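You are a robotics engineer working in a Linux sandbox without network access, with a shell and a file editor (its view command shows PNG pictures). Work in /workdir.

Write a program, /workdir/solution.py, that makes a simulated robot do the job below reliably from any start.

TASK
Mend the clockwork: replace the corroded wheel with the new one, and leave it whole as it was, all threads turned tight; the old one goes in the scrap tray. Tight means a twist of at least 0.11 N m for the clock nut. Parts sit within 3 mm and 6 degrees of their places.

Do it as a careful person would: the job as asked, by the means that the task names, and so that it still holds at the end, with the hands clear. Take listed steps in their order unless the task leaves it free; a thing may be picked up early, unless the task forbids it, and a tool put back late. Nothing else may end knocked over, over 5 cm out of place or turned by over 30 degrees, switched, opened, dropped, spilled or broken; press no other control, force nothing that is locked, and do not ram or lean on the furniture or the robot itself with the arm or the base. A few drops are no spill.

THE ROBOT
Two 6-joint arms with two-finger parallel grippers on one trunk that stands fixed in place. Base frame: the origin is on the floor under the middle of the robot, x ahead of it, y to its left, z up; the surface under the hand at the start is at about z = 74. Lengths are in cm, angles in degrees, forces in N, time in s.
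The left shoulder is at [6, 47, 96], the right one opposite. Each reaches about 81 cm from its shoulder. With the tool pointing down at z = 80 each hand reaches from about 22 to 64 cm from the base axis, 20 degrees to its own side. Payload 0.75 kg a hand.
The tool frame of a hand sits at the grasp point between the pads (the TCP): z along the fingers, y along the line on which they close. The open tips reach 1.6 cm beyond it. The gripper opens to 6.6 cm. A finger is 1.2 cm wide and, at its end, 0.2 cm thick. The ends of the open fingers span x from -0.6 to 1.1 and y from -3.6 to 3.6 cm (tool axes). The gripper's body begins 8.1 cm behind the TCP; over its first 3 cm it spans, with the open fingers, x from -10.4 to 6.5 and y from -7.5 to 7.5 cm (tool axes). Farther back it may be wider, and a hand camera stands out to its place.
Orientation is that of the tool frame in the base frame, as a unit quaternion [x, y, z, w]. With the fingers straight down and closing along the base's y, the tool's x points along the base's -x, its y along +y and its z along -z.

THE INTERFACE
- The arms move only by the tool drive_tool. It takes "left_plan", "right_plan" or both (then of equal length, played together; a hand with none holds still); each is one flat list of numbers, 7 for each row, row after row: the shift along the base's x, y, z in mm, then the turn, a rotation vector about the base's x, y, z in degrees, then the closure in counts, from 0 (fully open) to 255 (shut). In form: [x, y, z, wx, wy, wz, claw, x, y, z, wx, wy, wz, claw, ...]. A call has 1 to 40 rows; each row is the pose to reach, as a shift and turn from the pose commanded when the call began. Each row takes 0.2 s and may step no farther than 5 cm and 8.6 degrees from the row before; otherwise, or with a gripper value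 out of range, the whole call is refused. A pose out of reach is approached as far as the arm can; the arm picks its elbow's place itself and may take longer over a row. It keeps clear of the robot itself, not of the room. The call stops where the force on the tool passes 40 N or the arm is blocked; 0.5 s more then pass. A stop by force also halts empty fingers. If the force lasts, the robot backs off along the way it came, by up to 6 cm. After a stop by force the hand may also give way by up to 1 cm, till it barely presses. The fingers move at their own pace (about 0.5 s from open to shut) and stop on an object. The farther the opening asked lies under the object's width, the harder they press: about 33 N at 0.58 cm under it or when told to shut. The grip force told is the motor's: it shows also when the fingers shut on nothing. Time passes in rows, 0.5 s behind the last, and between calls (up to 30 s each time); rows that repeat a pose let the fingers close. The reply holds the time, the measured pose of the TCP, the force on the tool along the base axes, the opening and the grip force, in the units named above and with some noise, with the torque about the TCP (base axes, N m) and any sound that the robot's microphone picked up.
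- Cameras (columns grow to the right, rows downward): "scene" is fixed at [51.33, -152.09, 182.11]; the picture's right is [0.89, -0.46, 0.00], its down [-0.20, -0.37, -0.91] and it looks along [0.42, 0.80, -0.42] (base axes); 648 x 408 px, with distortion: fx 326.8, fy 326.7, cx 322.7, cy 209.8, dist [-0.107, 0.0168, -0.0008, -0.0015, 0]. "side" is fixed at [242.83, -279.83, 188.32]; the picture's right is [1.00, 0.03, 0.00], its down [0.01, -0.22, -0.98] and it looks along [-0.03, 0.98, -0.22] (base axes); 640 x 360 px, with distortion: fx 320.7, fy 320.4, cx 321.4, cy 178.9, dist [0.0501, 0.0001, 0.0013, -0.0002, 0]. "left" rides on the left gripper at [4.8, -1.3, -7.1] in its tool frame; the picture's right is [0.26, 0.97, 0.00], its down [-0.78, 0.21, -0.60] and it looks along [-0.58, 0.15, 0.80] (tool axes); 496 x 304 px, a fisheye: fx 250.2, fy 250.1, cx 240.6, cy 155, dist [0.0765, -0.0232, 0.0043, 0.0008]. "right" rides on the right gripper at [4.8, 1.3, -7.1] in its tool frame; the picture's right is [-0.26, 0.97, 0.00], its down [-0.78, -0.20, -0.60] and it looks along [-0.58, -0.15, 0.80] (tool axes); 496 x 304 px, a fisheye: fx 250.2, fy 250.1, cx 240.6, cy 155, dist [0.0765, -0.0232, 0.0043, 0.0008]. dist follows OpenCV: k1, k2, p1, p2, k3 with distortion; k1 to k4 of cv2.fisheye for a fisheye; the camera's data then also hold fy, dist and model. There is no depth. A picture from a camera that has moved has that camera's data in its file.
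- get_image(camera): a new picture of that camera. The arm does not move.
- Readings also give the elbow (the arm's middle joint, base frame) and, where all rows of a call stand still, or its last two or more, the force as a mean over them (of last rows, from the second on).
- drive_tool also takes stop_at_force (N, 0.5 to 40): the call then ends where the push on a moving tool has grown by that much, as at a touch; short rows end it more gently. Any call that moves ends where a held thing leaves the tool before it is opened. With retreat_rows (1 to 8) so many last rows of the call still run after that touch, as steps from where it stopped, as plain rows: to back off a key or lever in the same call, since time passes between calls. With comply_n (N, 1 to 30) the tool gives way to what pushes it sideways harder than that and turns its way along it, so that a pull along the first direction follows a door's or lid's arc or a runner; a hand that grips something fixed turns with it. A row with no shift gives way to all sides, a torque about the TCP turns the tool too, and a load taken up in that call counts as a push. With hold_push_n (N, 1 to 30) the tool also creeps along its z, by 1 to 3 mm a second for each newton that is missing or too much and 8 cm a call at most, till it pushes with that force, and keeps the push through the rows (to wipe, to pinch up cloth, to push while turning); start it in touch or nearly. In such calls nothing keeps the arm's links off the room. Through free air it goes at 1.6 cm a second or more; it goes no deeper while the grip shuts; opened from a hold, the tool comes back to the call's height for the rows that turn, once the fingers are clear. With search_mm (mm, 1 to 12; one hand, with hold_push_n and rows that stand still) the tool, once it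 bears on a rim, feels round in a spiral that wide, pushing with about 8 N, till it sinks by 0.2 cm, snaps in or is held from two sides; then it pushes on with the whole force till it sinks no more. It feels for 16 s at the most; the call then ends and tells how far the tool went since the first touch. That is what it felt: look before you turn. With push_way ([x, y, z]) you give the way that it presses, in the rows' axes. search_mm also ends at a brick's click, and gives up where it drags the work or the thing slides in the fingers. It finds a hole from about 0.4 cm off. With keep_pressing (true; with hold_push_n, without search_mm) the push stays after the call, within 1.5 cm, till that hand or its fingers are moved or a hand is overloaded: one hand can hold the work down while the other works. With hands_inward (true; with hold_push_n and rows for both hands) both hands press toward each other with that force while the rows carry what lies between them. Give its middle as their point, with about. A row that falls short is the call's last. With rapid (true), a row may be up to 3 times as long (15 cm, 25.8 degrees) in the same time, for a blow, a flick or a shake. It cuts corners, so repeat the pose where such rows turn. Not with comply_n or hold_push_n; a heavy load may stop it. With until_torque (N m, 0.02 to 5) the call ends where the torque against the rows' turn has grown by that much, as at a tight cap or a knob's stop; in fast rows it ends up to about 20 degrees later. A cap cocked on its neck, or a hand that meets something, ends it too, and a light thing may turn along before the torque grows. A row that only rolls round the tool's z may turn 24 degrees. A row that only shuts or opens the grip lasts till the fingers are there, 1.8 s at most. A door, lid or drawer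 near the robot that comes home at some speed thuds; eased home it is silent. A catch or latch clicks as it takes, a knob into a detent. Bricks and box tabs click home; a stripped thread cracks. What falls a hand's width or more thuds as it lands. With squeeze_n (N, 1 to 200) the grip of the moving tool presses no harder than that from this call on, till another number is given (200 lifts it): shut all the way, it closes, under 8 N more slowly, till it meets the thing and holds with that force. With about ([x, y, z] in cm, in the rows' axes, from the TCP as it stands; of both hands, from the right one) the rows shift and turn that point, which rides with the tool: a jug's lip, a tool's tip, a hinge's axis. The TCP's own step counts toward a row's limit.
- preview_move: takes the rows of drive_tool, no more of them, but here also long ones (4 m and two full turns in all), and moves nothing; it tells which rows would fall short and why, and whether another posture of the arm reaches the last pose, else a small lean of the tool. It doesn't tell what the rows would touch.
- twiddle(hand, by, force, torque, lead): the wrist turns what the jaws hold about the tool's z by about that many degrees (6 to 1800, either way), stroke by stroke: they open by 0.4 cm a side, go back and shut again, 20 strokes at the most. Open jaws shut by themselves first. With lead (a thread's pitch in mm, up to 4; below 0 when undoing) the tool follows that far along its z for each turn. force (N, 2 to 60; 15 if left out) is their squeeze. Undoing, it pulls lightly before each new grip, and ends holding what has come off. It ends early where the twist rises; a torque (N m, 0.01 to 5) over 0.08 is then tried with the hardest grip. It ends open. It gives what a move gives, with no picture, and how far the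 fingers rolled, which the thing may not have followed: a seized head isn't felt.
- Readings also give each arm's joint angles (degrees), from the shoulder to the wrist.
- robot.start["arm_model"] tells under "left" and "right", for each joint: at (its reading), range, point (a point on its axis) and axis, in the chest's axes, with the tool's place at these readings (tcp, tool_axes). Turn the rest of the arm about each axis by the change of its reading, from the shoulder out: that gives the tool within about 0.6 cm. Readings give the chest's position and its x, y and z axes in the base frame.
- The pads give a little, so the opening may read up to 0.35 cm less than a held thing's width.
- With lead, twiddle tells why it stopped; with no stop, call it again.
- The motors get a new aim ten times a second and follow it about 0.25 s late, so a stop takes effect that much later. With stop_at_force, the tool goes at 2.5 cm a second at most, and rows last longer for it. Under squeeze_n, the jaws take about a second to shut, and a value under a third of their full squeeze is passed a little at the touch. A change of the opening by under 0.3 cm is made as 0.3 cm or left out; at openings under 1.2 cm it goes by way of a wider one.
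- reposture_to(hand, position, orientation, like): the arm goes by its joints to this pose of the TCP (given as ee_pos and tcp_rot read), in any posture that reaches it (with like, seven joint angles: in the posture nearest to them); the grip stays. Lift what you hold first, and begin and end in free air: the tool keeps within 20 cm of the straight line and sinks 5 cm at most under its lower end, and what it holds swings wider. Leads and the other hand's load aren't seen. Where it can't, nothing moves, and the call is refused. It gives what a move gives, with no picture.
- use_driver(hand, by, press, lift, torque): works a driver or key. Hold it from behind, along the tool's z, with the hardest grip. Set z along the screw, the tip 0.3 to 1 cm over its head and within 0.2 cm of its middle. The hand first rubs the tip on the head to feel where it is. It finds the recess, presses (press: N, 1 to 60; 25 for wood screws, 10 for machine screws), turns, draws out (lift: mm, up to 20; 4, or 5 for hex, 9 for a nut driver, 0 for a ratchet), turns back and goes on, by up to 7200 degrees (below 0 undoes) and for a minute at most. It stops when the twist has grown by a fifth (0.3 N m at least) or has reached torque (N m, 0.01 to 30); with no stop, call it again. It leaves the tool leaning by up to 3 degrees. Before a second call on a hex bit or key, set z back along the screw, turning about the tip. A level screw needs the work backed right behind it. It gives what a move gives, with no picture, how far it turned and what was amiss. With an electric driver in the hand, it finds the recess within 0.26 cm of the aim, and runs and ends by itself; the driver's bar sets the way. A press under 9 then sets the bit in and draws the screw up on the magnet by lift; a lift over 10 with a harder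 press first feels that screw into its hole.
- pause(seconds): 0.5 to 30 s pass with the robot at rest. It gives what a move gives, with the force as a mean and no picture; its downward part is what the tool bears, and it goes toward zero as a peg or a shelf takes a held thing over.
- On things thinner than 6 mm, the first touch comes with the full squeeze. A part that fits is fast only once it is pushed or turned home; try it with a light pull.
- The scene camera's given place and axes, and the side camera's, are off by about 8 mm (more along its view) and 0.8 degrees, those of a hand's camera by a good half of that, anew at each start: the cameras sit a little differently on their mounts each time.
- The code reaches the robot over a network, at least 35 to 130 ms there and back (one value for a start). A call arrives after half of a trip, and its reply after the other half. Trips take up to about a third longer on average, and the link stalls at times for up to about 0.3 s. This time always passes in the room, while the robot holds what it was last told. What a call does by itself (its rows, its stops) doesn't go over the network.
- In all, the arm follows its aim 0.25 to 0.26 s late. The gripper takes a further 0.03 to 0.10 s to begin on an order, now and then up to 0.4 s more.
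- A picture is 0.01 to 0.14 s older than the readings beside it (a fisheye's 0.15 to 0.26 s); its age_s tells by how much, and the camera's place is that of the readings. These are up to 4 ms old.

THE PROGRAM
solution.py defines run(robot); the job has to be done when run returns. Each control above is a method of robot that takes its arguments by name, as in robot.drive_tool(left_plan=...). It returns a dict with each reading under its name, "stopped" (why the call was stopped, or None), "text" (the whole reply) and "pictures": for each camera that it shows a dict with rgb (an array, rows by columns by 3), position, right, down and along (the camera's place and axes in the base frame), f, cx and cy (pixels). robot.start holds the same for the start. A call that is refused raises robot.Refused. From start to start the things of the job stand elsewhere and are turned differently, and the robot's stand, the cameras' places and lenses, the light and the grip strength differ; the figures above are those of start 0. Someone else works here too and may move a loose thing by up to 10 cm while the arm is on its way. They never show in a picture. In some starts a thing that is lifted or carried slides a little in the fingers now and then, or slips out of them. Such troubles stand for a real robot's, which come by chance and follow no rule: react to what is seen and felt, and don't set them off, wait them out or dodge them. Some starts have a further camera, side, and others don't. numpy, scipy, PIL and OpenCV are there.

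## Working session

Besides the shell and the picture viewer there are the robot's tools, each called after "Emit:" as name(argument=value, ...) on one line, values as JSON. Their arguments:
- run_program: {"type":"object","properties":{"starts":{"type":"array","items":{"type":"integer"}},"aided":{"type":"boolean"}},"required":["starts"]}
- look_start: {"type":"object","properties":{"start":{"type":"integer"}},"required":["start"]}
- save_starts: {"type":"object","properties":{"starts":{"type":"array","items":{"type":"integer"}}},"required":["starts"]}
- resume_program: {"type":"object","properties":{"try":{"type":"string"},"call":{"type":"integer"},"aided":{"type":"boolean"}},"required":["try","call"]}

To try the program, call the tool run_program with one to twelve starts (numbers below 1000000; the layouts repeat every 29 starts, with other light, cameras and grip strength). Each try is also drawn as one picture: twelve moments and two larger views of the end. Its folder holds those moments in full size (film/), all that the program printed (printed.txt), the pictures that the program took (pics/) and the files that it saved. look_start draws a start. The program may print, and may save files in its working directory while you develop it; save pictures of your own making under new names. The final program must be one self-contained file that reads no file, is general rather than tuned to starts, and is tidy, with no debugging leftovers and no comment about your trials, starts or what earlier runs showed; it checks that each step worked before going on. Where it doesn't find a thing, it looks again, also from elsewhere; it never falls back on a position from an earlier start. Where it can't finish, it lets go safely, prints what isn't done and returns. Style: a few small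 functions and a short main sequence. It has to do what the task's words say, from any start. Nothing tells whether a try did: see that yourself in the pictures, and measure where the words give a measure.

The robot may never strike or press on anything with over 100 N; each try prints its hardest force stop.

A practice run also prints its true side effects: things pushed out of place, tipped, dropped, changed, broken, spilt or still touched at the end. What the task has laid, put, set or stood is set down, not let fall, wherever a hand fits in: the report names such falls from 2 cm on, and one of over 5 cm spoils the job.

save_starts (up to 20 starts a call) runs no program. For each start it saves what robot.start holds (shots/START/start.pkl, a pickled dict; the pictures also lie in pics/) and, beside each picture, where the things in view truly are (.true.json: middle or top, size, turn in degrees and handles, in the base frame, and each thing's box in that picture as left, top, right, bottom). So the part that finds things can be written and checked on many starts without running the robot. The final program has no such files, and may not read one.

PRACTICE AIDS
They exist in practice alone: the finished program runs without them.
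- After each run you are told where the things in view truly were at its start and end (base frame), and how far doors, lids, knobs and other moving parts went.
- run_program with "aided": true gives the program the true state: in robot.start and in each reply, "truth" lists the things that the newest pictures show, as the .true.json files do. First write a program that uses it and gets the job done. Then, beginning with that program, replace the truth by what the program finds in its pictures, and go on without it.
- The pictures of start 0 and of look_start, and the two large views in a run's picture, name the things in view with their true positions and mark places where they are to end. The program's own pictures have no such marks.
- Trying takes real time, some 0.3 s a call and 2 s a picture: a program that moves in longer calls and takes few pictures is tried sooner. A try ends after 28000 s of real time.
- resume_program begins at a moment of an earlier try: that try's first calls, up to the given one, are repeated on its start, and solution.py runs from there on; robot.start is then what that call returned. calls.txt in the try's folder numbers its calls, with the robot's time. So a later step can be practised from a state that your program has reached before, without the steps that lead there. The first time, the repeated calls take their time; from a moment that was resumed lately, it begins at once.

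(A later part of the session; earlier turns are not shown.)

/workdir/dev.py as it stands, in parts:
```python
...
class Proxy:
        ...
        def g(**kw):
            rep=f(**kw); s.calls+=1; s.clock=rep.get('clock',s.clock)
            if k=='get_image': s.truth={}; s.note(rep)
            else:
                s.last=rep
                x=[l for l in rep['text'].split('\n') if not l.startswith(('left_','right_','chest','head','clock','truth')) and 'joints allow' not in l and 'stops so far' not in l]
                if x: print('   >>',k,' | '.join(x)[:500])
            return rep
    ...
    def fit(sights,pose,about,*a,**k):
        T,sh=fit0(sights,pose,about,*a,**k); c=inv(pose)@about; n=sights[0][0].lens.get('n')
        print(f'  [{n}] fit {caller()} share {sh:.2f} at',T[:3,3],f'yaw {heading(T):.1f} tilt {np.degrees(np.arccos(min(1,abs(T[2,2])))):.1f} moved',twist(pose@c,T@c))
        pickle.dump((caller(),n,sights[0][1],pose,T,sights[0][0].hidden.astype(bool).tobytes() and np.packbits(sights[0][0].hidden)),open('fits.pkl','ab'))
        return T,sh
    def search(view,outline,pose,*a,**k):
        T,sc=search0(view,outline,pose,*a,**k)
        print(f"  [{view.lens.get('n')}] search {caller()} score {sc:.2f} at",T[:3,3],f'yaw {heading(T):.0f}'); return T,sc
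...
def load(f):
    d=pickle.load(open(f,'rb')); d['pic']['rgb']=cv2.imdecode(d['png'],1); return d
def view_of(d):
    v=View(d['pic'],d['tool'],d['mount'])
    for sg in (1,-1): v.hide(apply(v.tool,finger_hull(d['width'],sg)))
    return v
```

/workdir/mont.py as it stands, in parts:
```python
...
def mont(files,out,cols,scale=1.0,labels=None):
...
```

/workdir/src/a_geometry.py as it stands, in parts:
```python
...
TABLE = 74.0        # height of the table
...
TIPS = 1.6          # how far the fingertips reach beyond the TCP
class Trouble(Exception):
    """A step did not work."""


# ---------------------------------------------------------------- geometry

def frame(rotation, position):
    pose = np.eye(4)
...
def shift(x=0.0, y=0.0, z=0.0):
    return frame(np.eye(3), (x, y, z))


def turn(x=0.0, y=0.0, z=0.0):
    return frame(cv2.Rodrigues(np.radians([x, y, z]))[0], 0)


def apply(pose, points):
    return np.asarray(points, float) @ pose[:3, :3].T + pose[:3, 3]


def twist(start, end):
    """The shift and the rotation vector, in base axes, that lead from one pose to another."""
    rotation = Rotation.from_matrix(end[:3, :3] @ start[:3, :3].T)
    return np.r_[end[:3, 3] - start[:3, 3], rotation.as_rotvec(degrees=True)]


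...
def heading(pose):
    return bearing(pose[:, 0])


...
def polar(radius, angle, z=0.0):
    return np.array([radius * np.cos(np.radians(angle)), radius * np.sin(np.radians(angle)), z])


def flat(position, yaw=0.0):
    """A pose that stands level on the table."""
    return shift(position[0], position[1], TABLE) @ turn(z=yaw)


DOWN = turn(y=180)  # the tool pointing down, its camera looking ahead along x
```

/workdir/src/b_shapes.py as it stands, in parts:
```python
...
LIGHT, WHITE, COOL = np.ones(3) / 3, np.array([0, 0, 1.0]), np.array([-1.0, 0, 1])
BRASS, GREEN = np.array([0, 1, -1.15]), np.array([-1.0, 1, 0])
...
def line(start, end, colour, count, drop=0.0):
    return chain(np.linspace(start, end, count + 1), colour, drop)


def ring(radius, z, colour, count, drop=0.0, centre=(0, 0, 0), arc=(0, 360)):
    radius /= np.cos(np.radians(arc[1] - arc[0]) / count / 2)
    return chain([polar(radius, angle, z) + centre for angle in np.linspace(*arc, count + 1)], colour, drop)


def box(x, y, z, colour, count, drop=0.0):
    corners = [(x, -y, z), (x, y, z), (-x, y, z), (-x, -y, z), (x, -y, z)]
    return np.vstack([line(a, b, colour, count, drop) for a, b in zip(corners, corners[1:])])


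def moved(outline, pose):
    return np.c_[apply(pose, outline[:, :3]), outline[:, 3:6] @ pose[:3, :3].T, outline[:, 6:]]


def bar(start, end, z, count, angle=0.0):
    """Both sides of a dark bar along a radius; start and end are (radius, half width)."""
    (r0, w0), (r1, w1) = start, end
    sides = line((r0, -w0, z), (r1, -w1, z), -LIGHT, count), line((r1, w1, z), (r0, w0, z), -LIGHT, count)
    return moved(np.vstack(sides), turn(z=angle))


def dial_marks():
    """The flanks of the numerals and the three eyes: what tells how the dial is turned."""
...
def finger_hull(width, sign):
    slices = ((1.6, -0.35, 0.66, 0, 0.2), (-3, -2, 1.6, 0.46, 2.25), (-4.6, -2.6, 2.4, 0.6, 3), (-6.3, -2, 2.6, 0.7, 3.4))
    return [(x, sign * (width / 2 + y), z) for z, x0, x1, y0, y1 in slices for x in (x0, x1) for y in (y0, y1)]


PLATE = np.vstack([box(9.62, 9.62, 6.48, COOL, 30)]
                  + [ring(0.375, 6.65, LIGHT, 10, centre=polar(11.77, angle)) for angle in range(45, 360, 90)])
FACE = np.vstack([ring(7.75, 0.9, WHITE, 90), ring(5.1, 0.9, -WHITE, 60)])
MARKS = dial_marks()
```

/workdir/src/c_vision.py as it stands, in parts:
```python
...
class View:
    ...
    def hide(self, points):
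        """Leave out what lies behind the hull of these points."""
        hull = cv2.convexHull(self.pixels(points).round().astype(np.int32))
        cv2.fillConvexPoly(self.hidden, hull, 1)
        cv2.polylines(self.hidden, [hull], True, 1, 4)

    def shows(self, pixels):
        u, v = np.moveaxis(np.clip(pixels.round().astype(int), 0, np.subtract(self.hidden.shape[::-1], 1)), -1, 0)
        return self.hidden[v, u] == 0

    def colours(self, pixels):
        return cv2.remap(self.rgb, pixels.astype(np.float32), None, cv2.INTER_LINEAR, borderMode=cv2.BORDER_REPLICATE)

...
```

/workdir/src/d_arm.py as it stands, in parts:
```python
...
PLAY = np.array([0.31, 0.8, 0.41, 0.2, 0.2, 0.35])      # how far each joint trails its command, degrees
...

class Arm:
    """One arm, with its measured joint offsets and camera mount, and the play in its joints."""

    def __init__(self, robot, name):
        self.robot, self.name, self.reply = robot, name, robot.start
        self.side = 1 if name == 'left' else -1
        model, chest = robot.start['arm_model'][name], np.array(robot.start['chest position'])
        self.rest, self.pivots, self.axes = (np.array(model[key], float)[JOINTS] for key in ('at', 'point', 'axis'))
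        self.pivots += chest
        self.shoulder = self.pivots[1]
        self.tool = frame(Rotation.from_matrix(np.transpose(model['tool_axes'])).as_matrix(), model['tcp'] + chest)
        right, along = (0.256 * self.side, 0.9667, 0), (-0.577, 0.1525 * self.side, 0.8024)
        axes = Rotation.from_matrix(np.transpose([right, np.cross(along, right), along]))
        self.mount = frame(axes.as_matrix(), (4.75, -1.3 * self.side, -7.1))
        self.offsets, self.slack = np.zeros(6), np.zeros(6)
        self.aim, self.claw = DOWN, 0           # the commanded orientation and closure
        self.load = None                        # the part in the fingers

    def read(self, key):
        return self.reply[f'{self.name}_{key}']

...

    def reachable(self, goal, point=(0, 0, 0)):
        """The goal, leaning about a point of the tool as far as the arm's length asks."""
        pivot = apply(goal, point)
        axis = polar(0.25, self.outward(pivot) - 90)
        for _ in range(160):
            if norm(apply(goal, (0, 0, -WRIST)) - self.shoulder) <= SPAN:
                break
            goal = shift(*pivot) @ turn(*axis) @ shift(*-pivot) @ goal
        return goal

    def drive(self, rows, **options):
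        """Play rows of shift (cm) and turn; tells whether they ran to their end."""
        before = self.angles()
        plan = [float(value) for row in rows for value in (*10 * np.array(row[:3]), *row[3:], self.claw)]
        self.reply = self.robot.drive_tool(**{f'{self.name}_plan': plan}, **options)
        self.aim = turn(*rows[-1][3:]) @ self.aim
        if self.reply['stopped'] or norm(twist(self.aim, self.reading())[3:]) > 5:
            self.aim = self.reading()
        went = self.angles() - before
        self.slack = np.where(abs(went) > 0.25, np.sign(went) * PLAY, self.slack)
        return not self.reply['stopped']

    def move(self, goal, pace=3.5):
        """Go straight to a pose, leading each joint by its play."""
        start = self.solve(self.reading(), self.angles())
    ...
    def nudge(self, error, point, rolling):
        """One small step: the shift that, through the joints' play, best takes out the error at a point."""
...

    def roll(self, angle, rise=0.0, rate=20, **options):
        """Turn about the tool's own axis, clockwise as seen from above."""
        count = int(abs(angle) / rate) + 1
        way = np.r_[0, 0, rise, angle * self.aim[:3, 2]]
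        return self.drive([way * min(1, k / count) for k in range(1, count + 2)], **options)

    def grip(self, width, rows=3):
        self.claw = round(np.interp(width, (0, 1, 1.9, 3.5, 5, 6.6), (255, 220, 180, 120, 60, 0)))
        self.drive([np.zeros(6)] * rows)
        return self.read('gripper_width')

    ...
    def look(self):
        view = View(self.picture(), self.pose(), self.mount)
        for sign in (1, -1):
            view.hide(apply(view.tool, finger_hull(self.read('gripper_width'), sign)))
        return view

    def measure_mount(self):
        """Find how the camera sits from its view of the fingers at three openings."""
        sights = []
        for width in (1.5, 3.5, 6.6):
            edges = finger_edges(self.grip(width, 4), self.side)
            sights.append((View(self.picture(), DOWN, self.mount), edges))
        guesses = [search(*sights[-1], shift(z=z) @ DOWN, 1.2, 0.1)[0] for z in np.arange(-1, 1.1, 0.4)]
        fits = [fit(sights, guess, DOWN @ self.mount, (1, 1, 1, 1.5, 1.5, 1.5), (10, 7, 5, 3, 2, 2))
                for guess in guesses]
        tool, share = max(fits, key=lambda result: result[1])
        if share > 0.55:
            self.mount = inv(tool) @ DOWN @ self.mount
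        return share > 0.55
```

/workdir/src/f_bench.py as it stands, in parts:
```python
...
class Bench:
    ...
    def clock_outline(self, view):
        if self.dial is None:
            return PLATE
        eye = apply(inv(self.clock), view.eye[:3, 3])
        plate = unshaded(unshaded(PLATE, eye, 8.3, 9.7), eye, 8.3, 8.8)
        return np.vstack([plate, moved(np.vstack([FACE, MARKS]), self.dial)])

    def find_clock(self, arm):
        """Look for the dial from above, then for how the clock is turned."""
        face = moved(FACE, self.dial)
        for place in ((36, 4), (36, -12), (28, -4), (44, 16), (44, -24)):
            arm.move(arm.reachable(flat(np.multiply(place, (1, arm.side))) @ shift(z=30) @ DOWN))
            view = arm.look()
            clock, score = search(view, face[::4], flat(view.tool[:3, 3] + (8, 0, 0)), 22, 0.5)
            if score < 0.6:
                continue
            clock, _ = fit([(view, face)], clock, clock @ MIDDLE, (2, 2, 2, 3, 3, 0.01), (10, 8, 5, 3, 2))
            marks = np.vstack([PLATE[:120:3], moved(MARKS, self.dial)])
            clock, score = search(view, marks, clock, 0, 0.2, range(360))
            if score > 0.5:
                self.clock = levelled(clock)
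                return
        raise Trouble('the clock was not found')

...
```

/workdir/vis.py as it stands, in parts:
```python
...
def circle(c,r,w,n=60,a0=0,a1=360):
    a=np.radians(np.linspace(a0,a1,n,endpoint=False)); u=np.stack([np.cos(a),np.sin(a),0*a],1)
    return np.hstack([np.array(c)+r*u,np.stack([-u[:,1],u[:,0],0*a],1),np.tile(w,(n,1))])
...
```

View /workdir/v/m1.png

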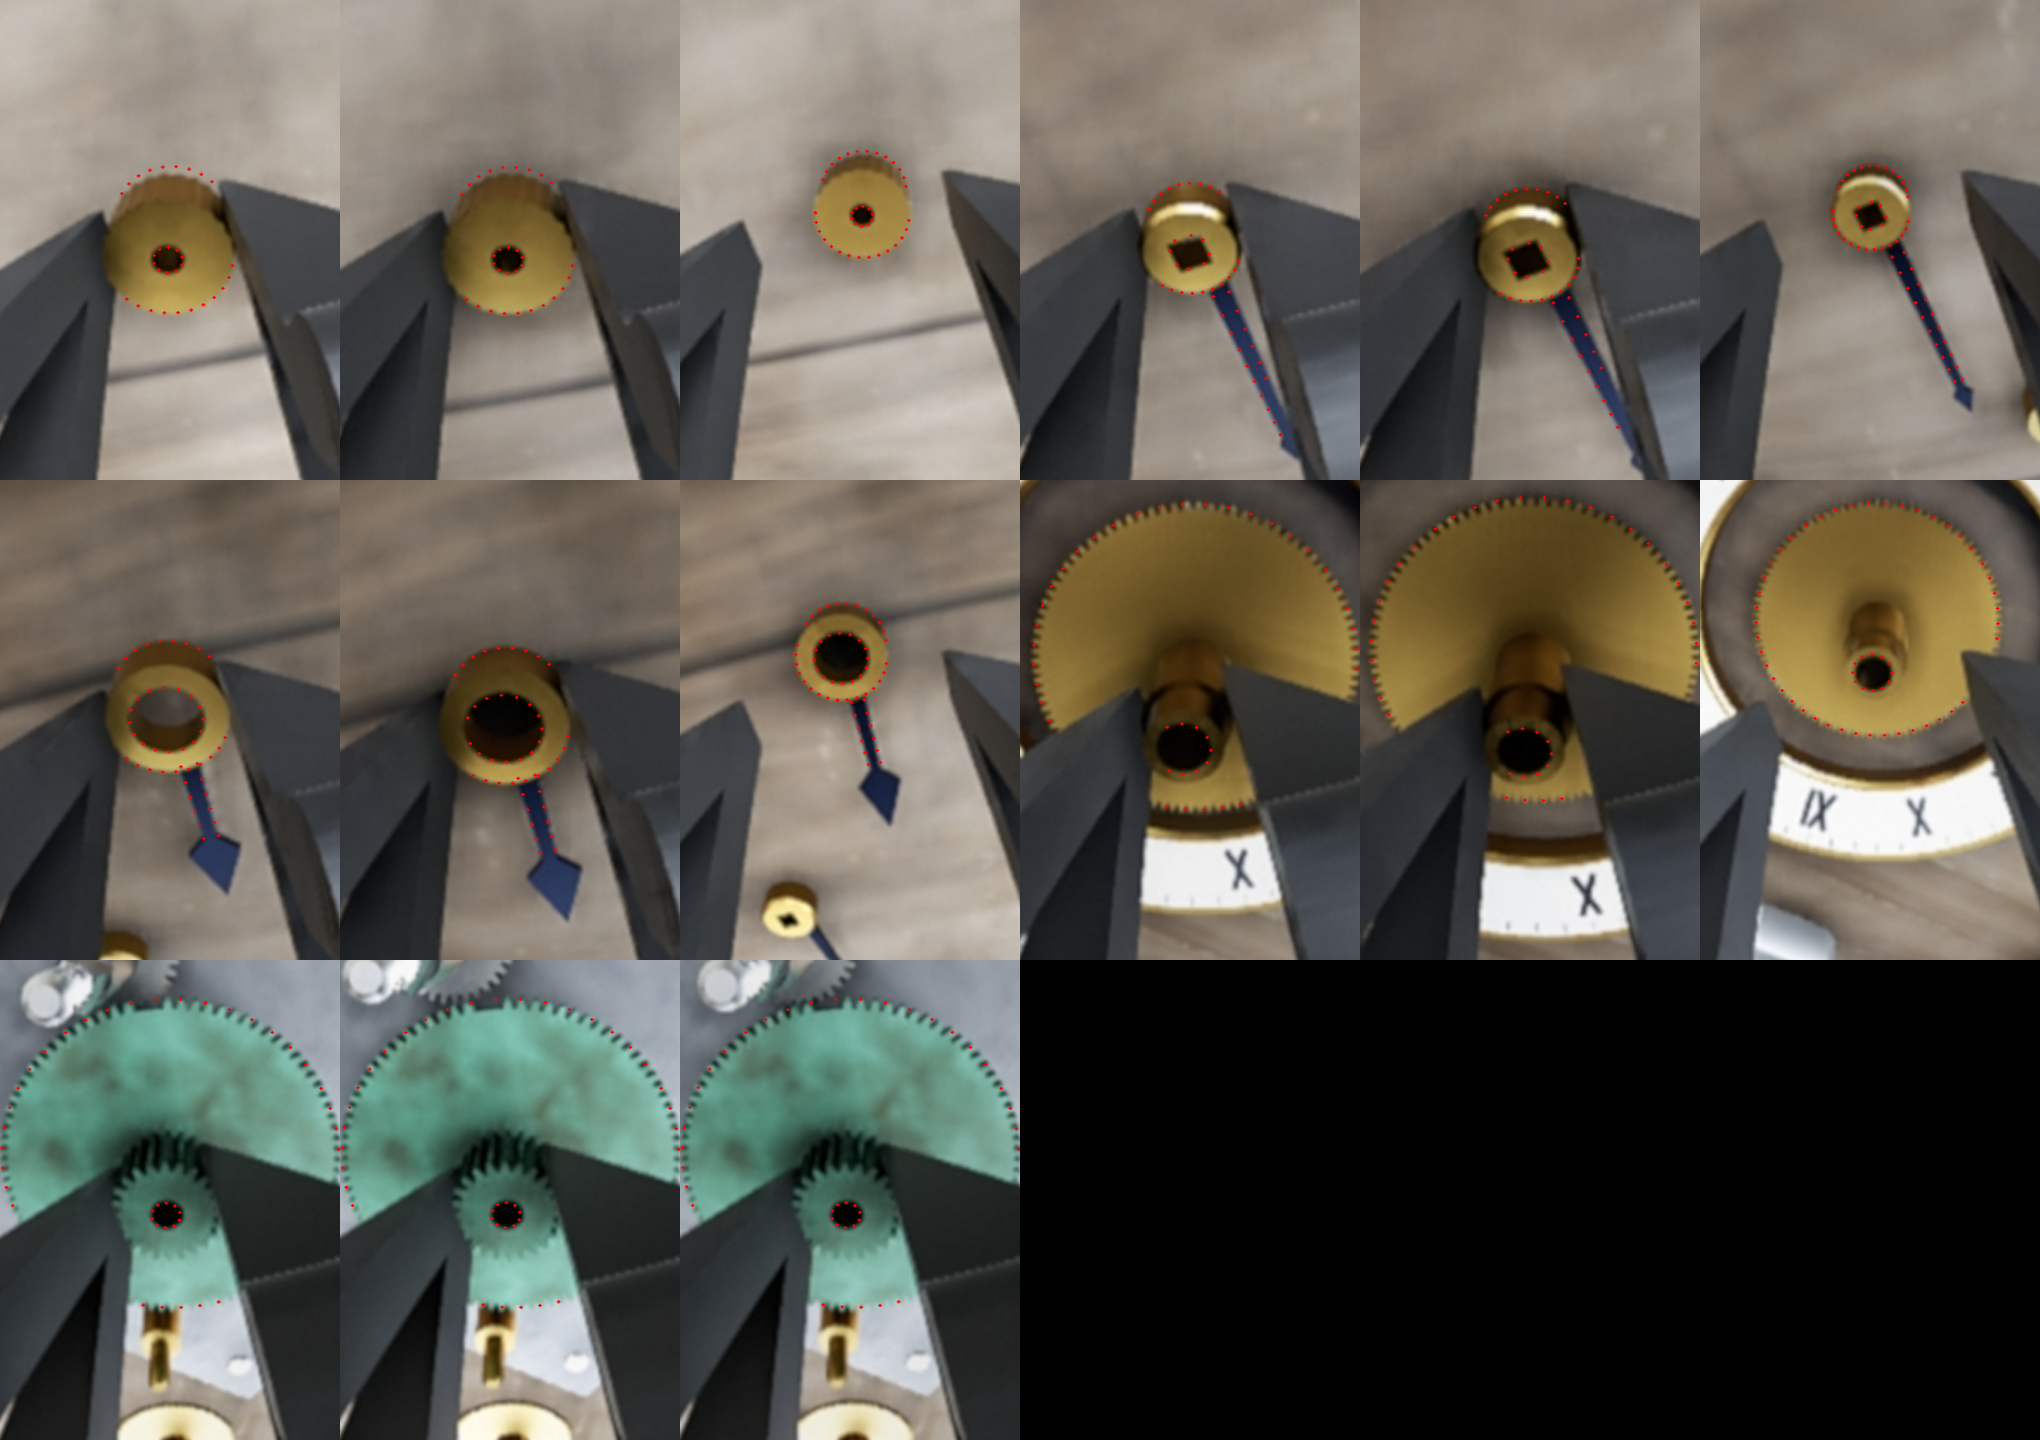

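```bash
cd /workdir; cat >> src/b_shapes.py <<'E'


@dataclass(eq=False)
class Part:
    name: str
    outline: np.ndarray
    radius: float
    height: float
    seat: tuple = None          # its foot on the clock
    entry: float = 0.0          # how far over the seat it meets its post
    tips: float = 0.0           # how far over its foot the fingertips hold it
    width: float = 0.0          # its width in the grip
    marks: np.ndarray = None    # the outline that tells how it is turned
    blade: float = 0.0          # the length of a clock hand


def small_wheel(name, colour):
    outline = np.vstack([ring(3.08, 0.3, colour, 40, 0.3), ring(0.24, 1.7, -LIGHT, 10)])
    return Part(name, outline, 3.1, 1.7, (-2.97, 2.97, 6.8), 1.9, 0.75, 1.5)


NEW_WHEEL, OLD_WHEEL = small_wheel('new wheel', BRASS), small_wheel('corroded wheel', GREEN)
HOUR_WHEEL = Part('hour wheel', np.vstack([ring(3.3, 0.4, BRASS, 40, 0.4), ring(0.42, 3.6, -LIGHT, 10)]),
                  3.3, 3.6, (0, 0, 7.5), 6.1, 1.9, 1.45)
DIAL = Part('dial ring', np.vstack([ring(7.75, 0.9, WHITE, 90), ring(5.1, 0.9, -WHITE, 60)]),
            9.3, 0.9, (0, 0, 8.8), 1.3, 0.2, 3.13, dial_marks())
HOUR_HAND = Part('hour hand', np.vstack([ring(1.03, 1, BRASS, 28, 0.95), ring(0.63, 1, -LIGHT, 14)]),
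                 1.05, 1, (0, 0, 10.2), 3.4, 0.35, 2.0, bar((1.4, 0.175), (3.6, 0.175), 0.17, 6), 5.8)
MINUTE_HAND = Part('minute hand', np.vstack([ring(0.845, 1, BRASS, 28, 1), box(0.28, 0.28, 1, -LIGHT, 2)]),
                   0.85, 1, (0, 0, 11.3), 2.3, 0.35, 1.66, bar((1.3, 0.2), (6.3, 0.14), 0.17, 10), 7.5)
NUT = Part('clock nut', np.vstack([ring(1.05, 1.5, BRASS, 28, 1.2), ring(0.25, 1.5, -LIGHT, 10)]),
           1.05, 1.5, (0, 0, 12.8), 0.8, 0.45, 2.05)
TRAY = Part('scrap tray', box(6.5, 5.5, 2.4, COOL, 6, 2.4), 8.5, 2.4)
E
python3 - <<'E'
s=open('/workdir/src/b_shapes.py').read()
s=s.replace("FACE = np.vstack([ring(7.75, 0.9, WHITE, 90), ring(5.1, 0.9, -WHITE, 60)])\nMARKS = dial_marks()\n","")
s=s.replace("""PLATE = np.vstack([box(9.62, 9.62, 6.48, COOL, 30)]
                  + [ring(0.375, 6.65, LIGHT, 10, centre=polar(11.77, angle)) for angle in range(45, 360, 90)])


""","")
s+="""PLATE = np.vstack([box(9.62, 9.62, 6.48, COOL, 30)]
                  + [ring(0.375, 6.65, LIGHT, 10, centre=polar(11.77, angle)) for angle in range(45, 360, 90)])
"""
open('/workdir/src/b_shapes.py','w').write(s)
s=open('/workdir/src/c_vision.py').read()
s+='''

def settle(view, part, pose, about, doubt, yaws, reaches=(6, 4, 3, 2, 2)):
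    """Fit a part's outline, then find its turn among yaws by its marks and fit both."""
    fitted, share = fit([(view, part.outline)], pose, about, doubt, reaches)
    if part.marks is None:
        return fitted, share
    turned, score = search(view, part.marks, fitted, 0, 0.13, yaws)
    if score < 0.4:
        return fitted, 0.0
    return fit([(view, np.vstack([part.outline, part.marks]))], turned, about, doubt, (3, 2, 2))
'''
open('/workdir/src/c_vision.py','w').write(s)
s=open('/workdir/src/d_arm.py').read()
s=s.replace("""        self.load = None                        # the part in the fingers
""","""        self.load, self.held = None, None       # the part in the fingers, and its pose in the tool's frame
""")
s=s.replace("""        self.slack = np.where(abs(went) > 0.25, np.sign(went) * PLAY, self.slack)
        return not""","""        self.slack = np.where(abs(went) > 0.25, np.sign(went) * PLAY, self.slack)
        if self.load and self.read('gripper_width') < self.load.width - 0.6:
            part, self.load = self.load, None
            raise Lost(f'the {part.name} slipped out of the fingers')
        return not""")
s=s.replace("""    def roll(self,""",'''    def slide(self, goal, point=(0, 0, 0), free=0.0, lag=0.5, step=0.25):
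        """Go straight up or down to a goal, unless held back; gives the way that is left.

        The tool keeps over the goal for the first `free` cm, and from there on lets the work guide it.
        """
        start, behind = apply(self.pose(), point), 0.0
        way = apply(goal, point) - start
        sense, gone = np.sign(way[2]), 0.0
        while abs(way[2]) - gone > 0.04 and behind < lag:
            error = twist(self.pose() @ shift(*point), goal @ shift(*point)) * (gone < free)
            error[2] = sense * min(step, abs(way[2]) - gone + 0.04)
            self.nudge(error, point, False)
            before, gone = gone, sense * (apply(self.pose(), point) - start)[2]
            behind = max(0.0, 0.9 * behind + abs(error[2]) - (gone - before))
            if behind < 0.1 and gone - before < 0.02:
                behind += 0.05
        return abs(way[2]) - gone

    def roll(self,''')
s=s.replace("""            view.hide(apply(view.tool, finger_hull(self.read('gripper_width'), sign)))
        return view
""",'''            view.hide(apply(view.tool, finger_hull(self.read('gripper_width'), sign)))
        return view

    def grab(self, part, pose):
        """Shut the fingers on a part that is at this pose; tells whether they hold it."""
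        held = inv(self.pose()) @ pose
        if abs(self.grip(0) - part.width) > 0.4:
            return False
        self.load, self.held = part, shift(y=-apply(held, grip_point(part))[1]) @ held
        return True

    def release(self, part):
        self.load = None
        self.grip(part.width + 1.6)

    def see_load(self, view):
        """Measure how the part sits in the fingers, then leave it out of the view."""
        part, pose = self.load, view.tool @ self.held
        pads = view.tool @ shift(z=1)
        if part is DIAL:
            pose, share = settle(view, part, pose, pads, (0.5, 0.2, 0.4, 5, 3, 4), np.arange(-12, 12, 0.5),
                                 (16, 12, 8, 5, 3, 2))
        else:
            pose, _ = search(view, part.outline, pose, 0.72, 0.08, allowed=lambda places: abs(
                apply(inv(view.tool), places)[:, 1] - self.held[1, 3]) < 0.12)
            pose, share = settle(view, part, pose, pads, (0.4, 0.06, 0.2, 1, 3, 3), np.arange(-15, 15, 0.5))
        if share > 0.5:
            self.held = inv(view.tool) @ pose
        rim = [polar(part.radius, angle, z) for angle in range(0, 360, 20) for z in (0, min(part.height, 1.5))]
        view.hide(apply(view.tool @ self.held, rim))
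        return share > 0.5
''')
s=s.replace('''class Arm:''','''def grip_point(part):
    """Where the TCP holds a part, in the part's frame: the dial is taken by its ring at six o'clock."""
    return np.array([-6.42 if part is DIAL else 0, 0, part.tips + TIPS])


class Arm:''')
s=s.replace('''    def reachable(self''','''    def grasp(self, part):
        """The tool's pose in a part's frame; the dial lies on the side that the camera sees better."""
        return shift(*grip_point(part)) @ turn(z=-90 * self.side * (part is DIAL)) @ DOWN

    def reachable(self''')
open('/workdir/src/d_arm.py','w').write(s)
s=open('/workdir/src/a_geometry.py').read()
s=s.replace('''    """A step did not work."""
''','''    """A step did not work."""


class Lost(Trouble):
    """A part has left the fingers."""
''')
open('/workdir/src/a_geometry.py','w').write(s)
E
cat > src/e_table.py <<'E'
# ---------------------------------------------------------------- the table
# Places on the table are complex numbers here, x + iy.

CELLS = np.arange(10, 85)[:, None] + 1j * np.arange(-75, 76)
TURNS = np.exp(1j * np.radians(np.arange(0, 360, 15)))
BODY = np.array([x + 1j * y for x in (-6.5, -2, 2, 6, 10.4) for y in (-7.5, 0, 7.5)])   # the gripper from above


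def spot_of(pose):
    return pose[0, 3] + 1j * pose[1, 3]


def points_at(spots, z=TABLE):
    return np.stack(np.broadcast_arrays(np.real(spots), np.imag(spots), z), -1)


def cells_in(pose, x, y):
    return (abs(apply(inv(pose), points_at(CELLS))[..., :2]) < (x, y)).all(-1)


def wood_cells(view, clock):
    """The cells that show the colour of the table round the clock."""
    pixels = view.pixels(points_at(CELLS))
    red, green, blue = np.moveaxis(cv2.GaussianBlur(view.colours(pixels), (0, 0), 0.6), -1, 0)
    warmth, shown = (red - blue) / (red + blue + 20), view.shows(pixels)
    away = CELLS - spot_of(clock)
    sample = shown & (abs(abs(away) - 23) < 7) & (abs(away.real) < 13)
    if sample.sum() < 30:
        return np.zeros_like(shown)
    return shown & (warmth > np.median(warmth[sample]) - 0.065) & (green < 1.5 * np.median(green[sample]))


def distance_to(cells, spots):
    """How far places are from a set of cells (below zero inside it)."""
    field = distance_transform_edt(~cells) - distance_transform_edt(cells)
    spots = spots - CELLS[0, 0]
    return map_coordinates(field, [spots.real, spots.imag], order=1, mode='nearest') - 0.5


class Table:
    """Where the table is bare, and where the loose things lie or are to be put."""

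    def __init__(self, clock):
        self.clock, self.places = clock, {}
        self.wood = np.zeros(CELLS.shape, bool)

    def standing(self):
        """The cells behind the clock that are neither bare nor the tray: things stand there."""
        tray = cells_in(self.places[TRAY], 8, 7) if TRAY in self.places else False
        return ~(self.wood | tray) & (CELLS.real > self.clock[0, 3] + 12)

    def apart(self, spots, but):
        """How far places are from the clock and from the loose things other than those named."""
        gaps = [distance_to(cells_in(self.clock, 11.5, 11.5), spots)]
        for part, pose in self.places.items():
            if part not in but:
                gaps += [abs(spots - complex(*apply(pose, (x, 0, 0))[:2])) - part.radius
                         for x in np.linspace(0, part.blade, 3)]
        return np.min(gaps, 0)

    def awkwardness(self, arm, part, spots):
        """For each place and turn of a part, how badly a hand gets at it."""
        grasp = arm.grasp(part) @ DOWN
        tcp, ahead = spots[:, None] + TURNS * spot_of(grasp), TURNS * np.exp(1j * np.radians(heading(grasp)))
        tall = self.standing() | (abs(CELLS - spot_of(self.clock)) < 9) | (CELLS.real < 18)
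        room = distance_to(tall, tcp[..., None] + ahead[:, None] * BODY).min(-1)
        outward = tcp - complex(*arm.shoulder[:2])
        roll = np.degrees(abs(np.angle(ahead / outward)))
        lean = arm.lean(points_at(tcp, TABLE + 3)) + arm.lean(points_at(spots, TABLE + 4))[:, None]
        cramped = np.maximum(0, 1.5 - room) + np.maximum(0, 27 - tcp.real) + np.maximum(0, 27 - abs(outward))
        return 10 * cramped + lean * (0.5 + roll / 30) + roll / 60 + 100 * (roll > 140)

    def facing(self, arm, part, pose):
        """A round part's pose, turned the way in which a hand gets at it best."""
        best = self.awkwardness(arm, part, np.array([spot_of(pose)]))[0].argmin()
        return shift(*pose[:3, 3]) @ turn(z=np.degrees(np.angle(TURNS[best])))

    def free_place(self, part, arms):
        """The best bare place for a part within the reach of these arms."""
        spots = CELLS[self.wood & (CELLS.real < self.clock[0, 3] + 14)]
        body = spots[:, None, None] + TURNS[:, None] * np.linspace(0, part.blade, 3)
        gap = np.minimum(self.apart(body, [part]), distance_to(self.standing(), body)) - part.radius
        gap = np.minimum(gap, distance_to(~self.wood, body) - min(part.radius, 4.5)).min(-1)
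        spots, gap = spots[gap.max(1) > 0.5], gap[gap.max(1) > 0.5]
        if not len(spots):
            raise Trouble(f'there is no room for the {part.name}')
        cost = 6 * np.maximum(0, 2.8 - gap) + 0.1 * abs(spots - spot_of(self.clock))[:, None]
        cost += 0.3 * np.maximum(0, spots.real - self.clock[0, 3] - 3)[:, None]
        for arm in arms:
            awkward = self.awkwardness(arm, part, spots)
            cost += awkward.min(1, keepdims=True) if part.marks is None else awkward
        where, way = np.unravel_index(cost.argmin(), cost.shape)
        return flat(points_at(spots[where]), np.degrees(np.angle(TURNS[way])))
E
python3 - <<'E'
s=open('/workdir/src/f_bench.py').read()
s=s.replace("np.vstack([FACE, MARKS])","np.vstack([DIAL.outline, DIAL.marks])").replace("moved(FACE,","moved(DIAL.outline,").replace("moved(MARKS,","moved(DIAL.marks,")
open('/workdir/src/f_bench.py','w').write(s)
E
./build.sh
cat >> dev.py <<'E'
PARTS={p.name:p for p in vars(job).values() if isinstance(p,Part)}
def part_named(n): return PARTS[n]
Part.__reduce__=lambda s:(part_named,(s.name,))
E
cat > t6.py <<'E'
from dev import *
from mont import mont
ims=[]; labs=[]
class R: pass
X,Y=np.meshgrid(np.arange(75,15,-1/4),np.arange(55,-65,-1/4),indexing='ij'); G=np.stack([X,Y,0*X+74],-1)
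def px(p): return (int((55-p[1])*4),int((75-p[0])*4))
for run in sys.argv[1:]:
    ds=[load(f) for f in sorted(glob.glob(run+'/snap*'))[:40]]; tr={}
    for d in ds: tr.update(d['truth'])
    ds=[d for d in ds if 'survey' in d['tag']]; C=ds[0]['clock']; t=Table(C); t0=time.time()
    r=R(); r.start=pickle.load(open(f"shots/{int(run.split('start')[1])%29}/start.pkl",'rb')); arms=[Arm(r,'left'),Arm(r,'right')]
    w,h=sorted(arms[::-1],key=lambda arm:max(58,norm((C[:3,3]-arm.shoulder)[:2])))
    for d in ds: t.wood|=wood_cells(view_of(d),C)
    t.places[TRAY]=flat(tr['scrap tray']['centre'],tr['scrap tray']['yaw']); t.places[NEW_WHEEL]=flat(tr['new wheel']['centre'])
    for p,aa in ((DIAL,[w]),(OLD_WHEEL,arms),(MINUTE_HAND,[w]),(HOUR_HAND,[w]),(NUT,[w])): t.places[p]=t.free_place(p,aa)
    t.places[NEW_WHEEL]=t.facing(min(arms,key=lambda a:norm((t.places[NEW_WHEEL][:3,3]-a.shoulder)[:2])),NEW_WHEEL,t.places[NEW_WHEEL])
    t.places[TRAY]=t.places[TRAY]; 
    im=np.zeros(CELLS.shape+(3,),np.uint8); im[t.wood]=(90,120,150); im[t.standing()]=(200,200,200); im[cells_in(C,11,11)]=(80,80,80)
    im=np.ascontiguousarray(im[np.round(X).astype(int)-10,np.round(Y).astype(int)+75]); s=''
    for p,T in t.places.items():
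        cv2.circle(im,px(T[:3,3]),int(p.radius*4),(0,255,255)); cv2.line(im,px(T[:3,3]),px(apply(T,(p.blade,0,0))),(255,0,0),2)
        for a in ([w] if p not in(OLD_WHEEL,NEW_WHEEL,TRAY) else arms if p is OLD_WHEEL else [min(arms,key=lambda a:norm((T[:3,3]-a.shoulder)[:2]))]):
            T2=T if p.marks is not None else t.facing(a,p,T); g=T2@a.grasp(p)@DOWN
            cv2.polylines(im,[np.array([px(apply(g,(x,y,0))) for x,y in((-6.5,-7.5),(10.4,-7.5),(10.4,7.5),(-6.5,7.5))])],True,(0,0,255) if a is w else (0,255,0))
            k=int(round(heading(T2)/15))%24; s+=f' {p.name[:4]} {t.awkwardness(a,p,np.array([spot_of(T)]))[0,k]:.0f}'+(f'/{a.lean(g[:3,3]):.0f}°' if a.lean(g[:3,3]) else '')
    print(run[5:],w.name,s,t.places[OLD_WHEEL][:2,3],round(time.time()-t0,1)); ims.append(im); labs.append(run[5:])
mont(ims,'v/m1.png',4,1,labs)
E
python3 t6.py runs/02[12]_*
```

```text
021_start22 left  scra 35/4° new  0 dial 0 corr 0 corr 1 minu 0 hour 0 cloc 0 [33. -5.] 1.0
021_start3 right  scra 2 new  0 dial 0 corr 0 corr 2/1° minu 0 hour 0 cloc 0 [31.  8.] 0.9
022_start29 right  scra 3 new  1 dial 0 corr 1 corr 8/6° minu 0 hour 0 cloc 0 [33.  9.] 1.3
022_start30 right  scra 18 new  35 dial 1 corr 0 corr 23/16° minu 0 hour 0 cloc 0 [30. 14.] 0.9
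022_start31 left  scra 0 new  17 dial 0 corr 0 corr 1 minu 0 hour 0 cloc 0 [33. -6.] 1.0
022_start33 left  scra 8 new  2 dial 0 corr 22/18° corr 0 minu 0 hour 0 cloc 1 [ 36. -12.] 0.8
022_start34 left  scra 9 new  0 dial 0 corr 0 corr 1 minu 0 hour 0 cloc 0 [33. -6.] 1.3
022_start35 right  scra 0 new  0 dial 0 corr 1 corr 0 minu 0 hour 1 cloc 0 [32.  7.] 1.2
022_start36 left  scra 1 new  0 dial 0 corr 0 corr 1 minu 0 hour 0 cloc 0 [33. -4.] 1.1
022_start37 right  scra 20 new  1 dial 0 corr 1 corr 0 minu 0 hour 0 cloc 2 [34.  6.] 1.0
022_start38 right  scra 8 new  0 dial 0 corr 1 corr 0 minu 0 hour 0 cloc 0 [33.  4.] 1.0
022_start39 right  scra 0 new  0 dial 0 corr 1 corr 9/6° minu 1 hour 0 cloc 0 [30. 10.] 1.0
022_start43 right  scra 0 new  0 dial 0 corr 1 corr 34/20° minu 1 hour 0 cloc 0 [31. 15.] 0.7
022_start44 right  scra 6 new  46/3° dial 0 corr 0 corr 45/45° minu 1 hour 0 cloc 0 [44. 19.] 0.7
```

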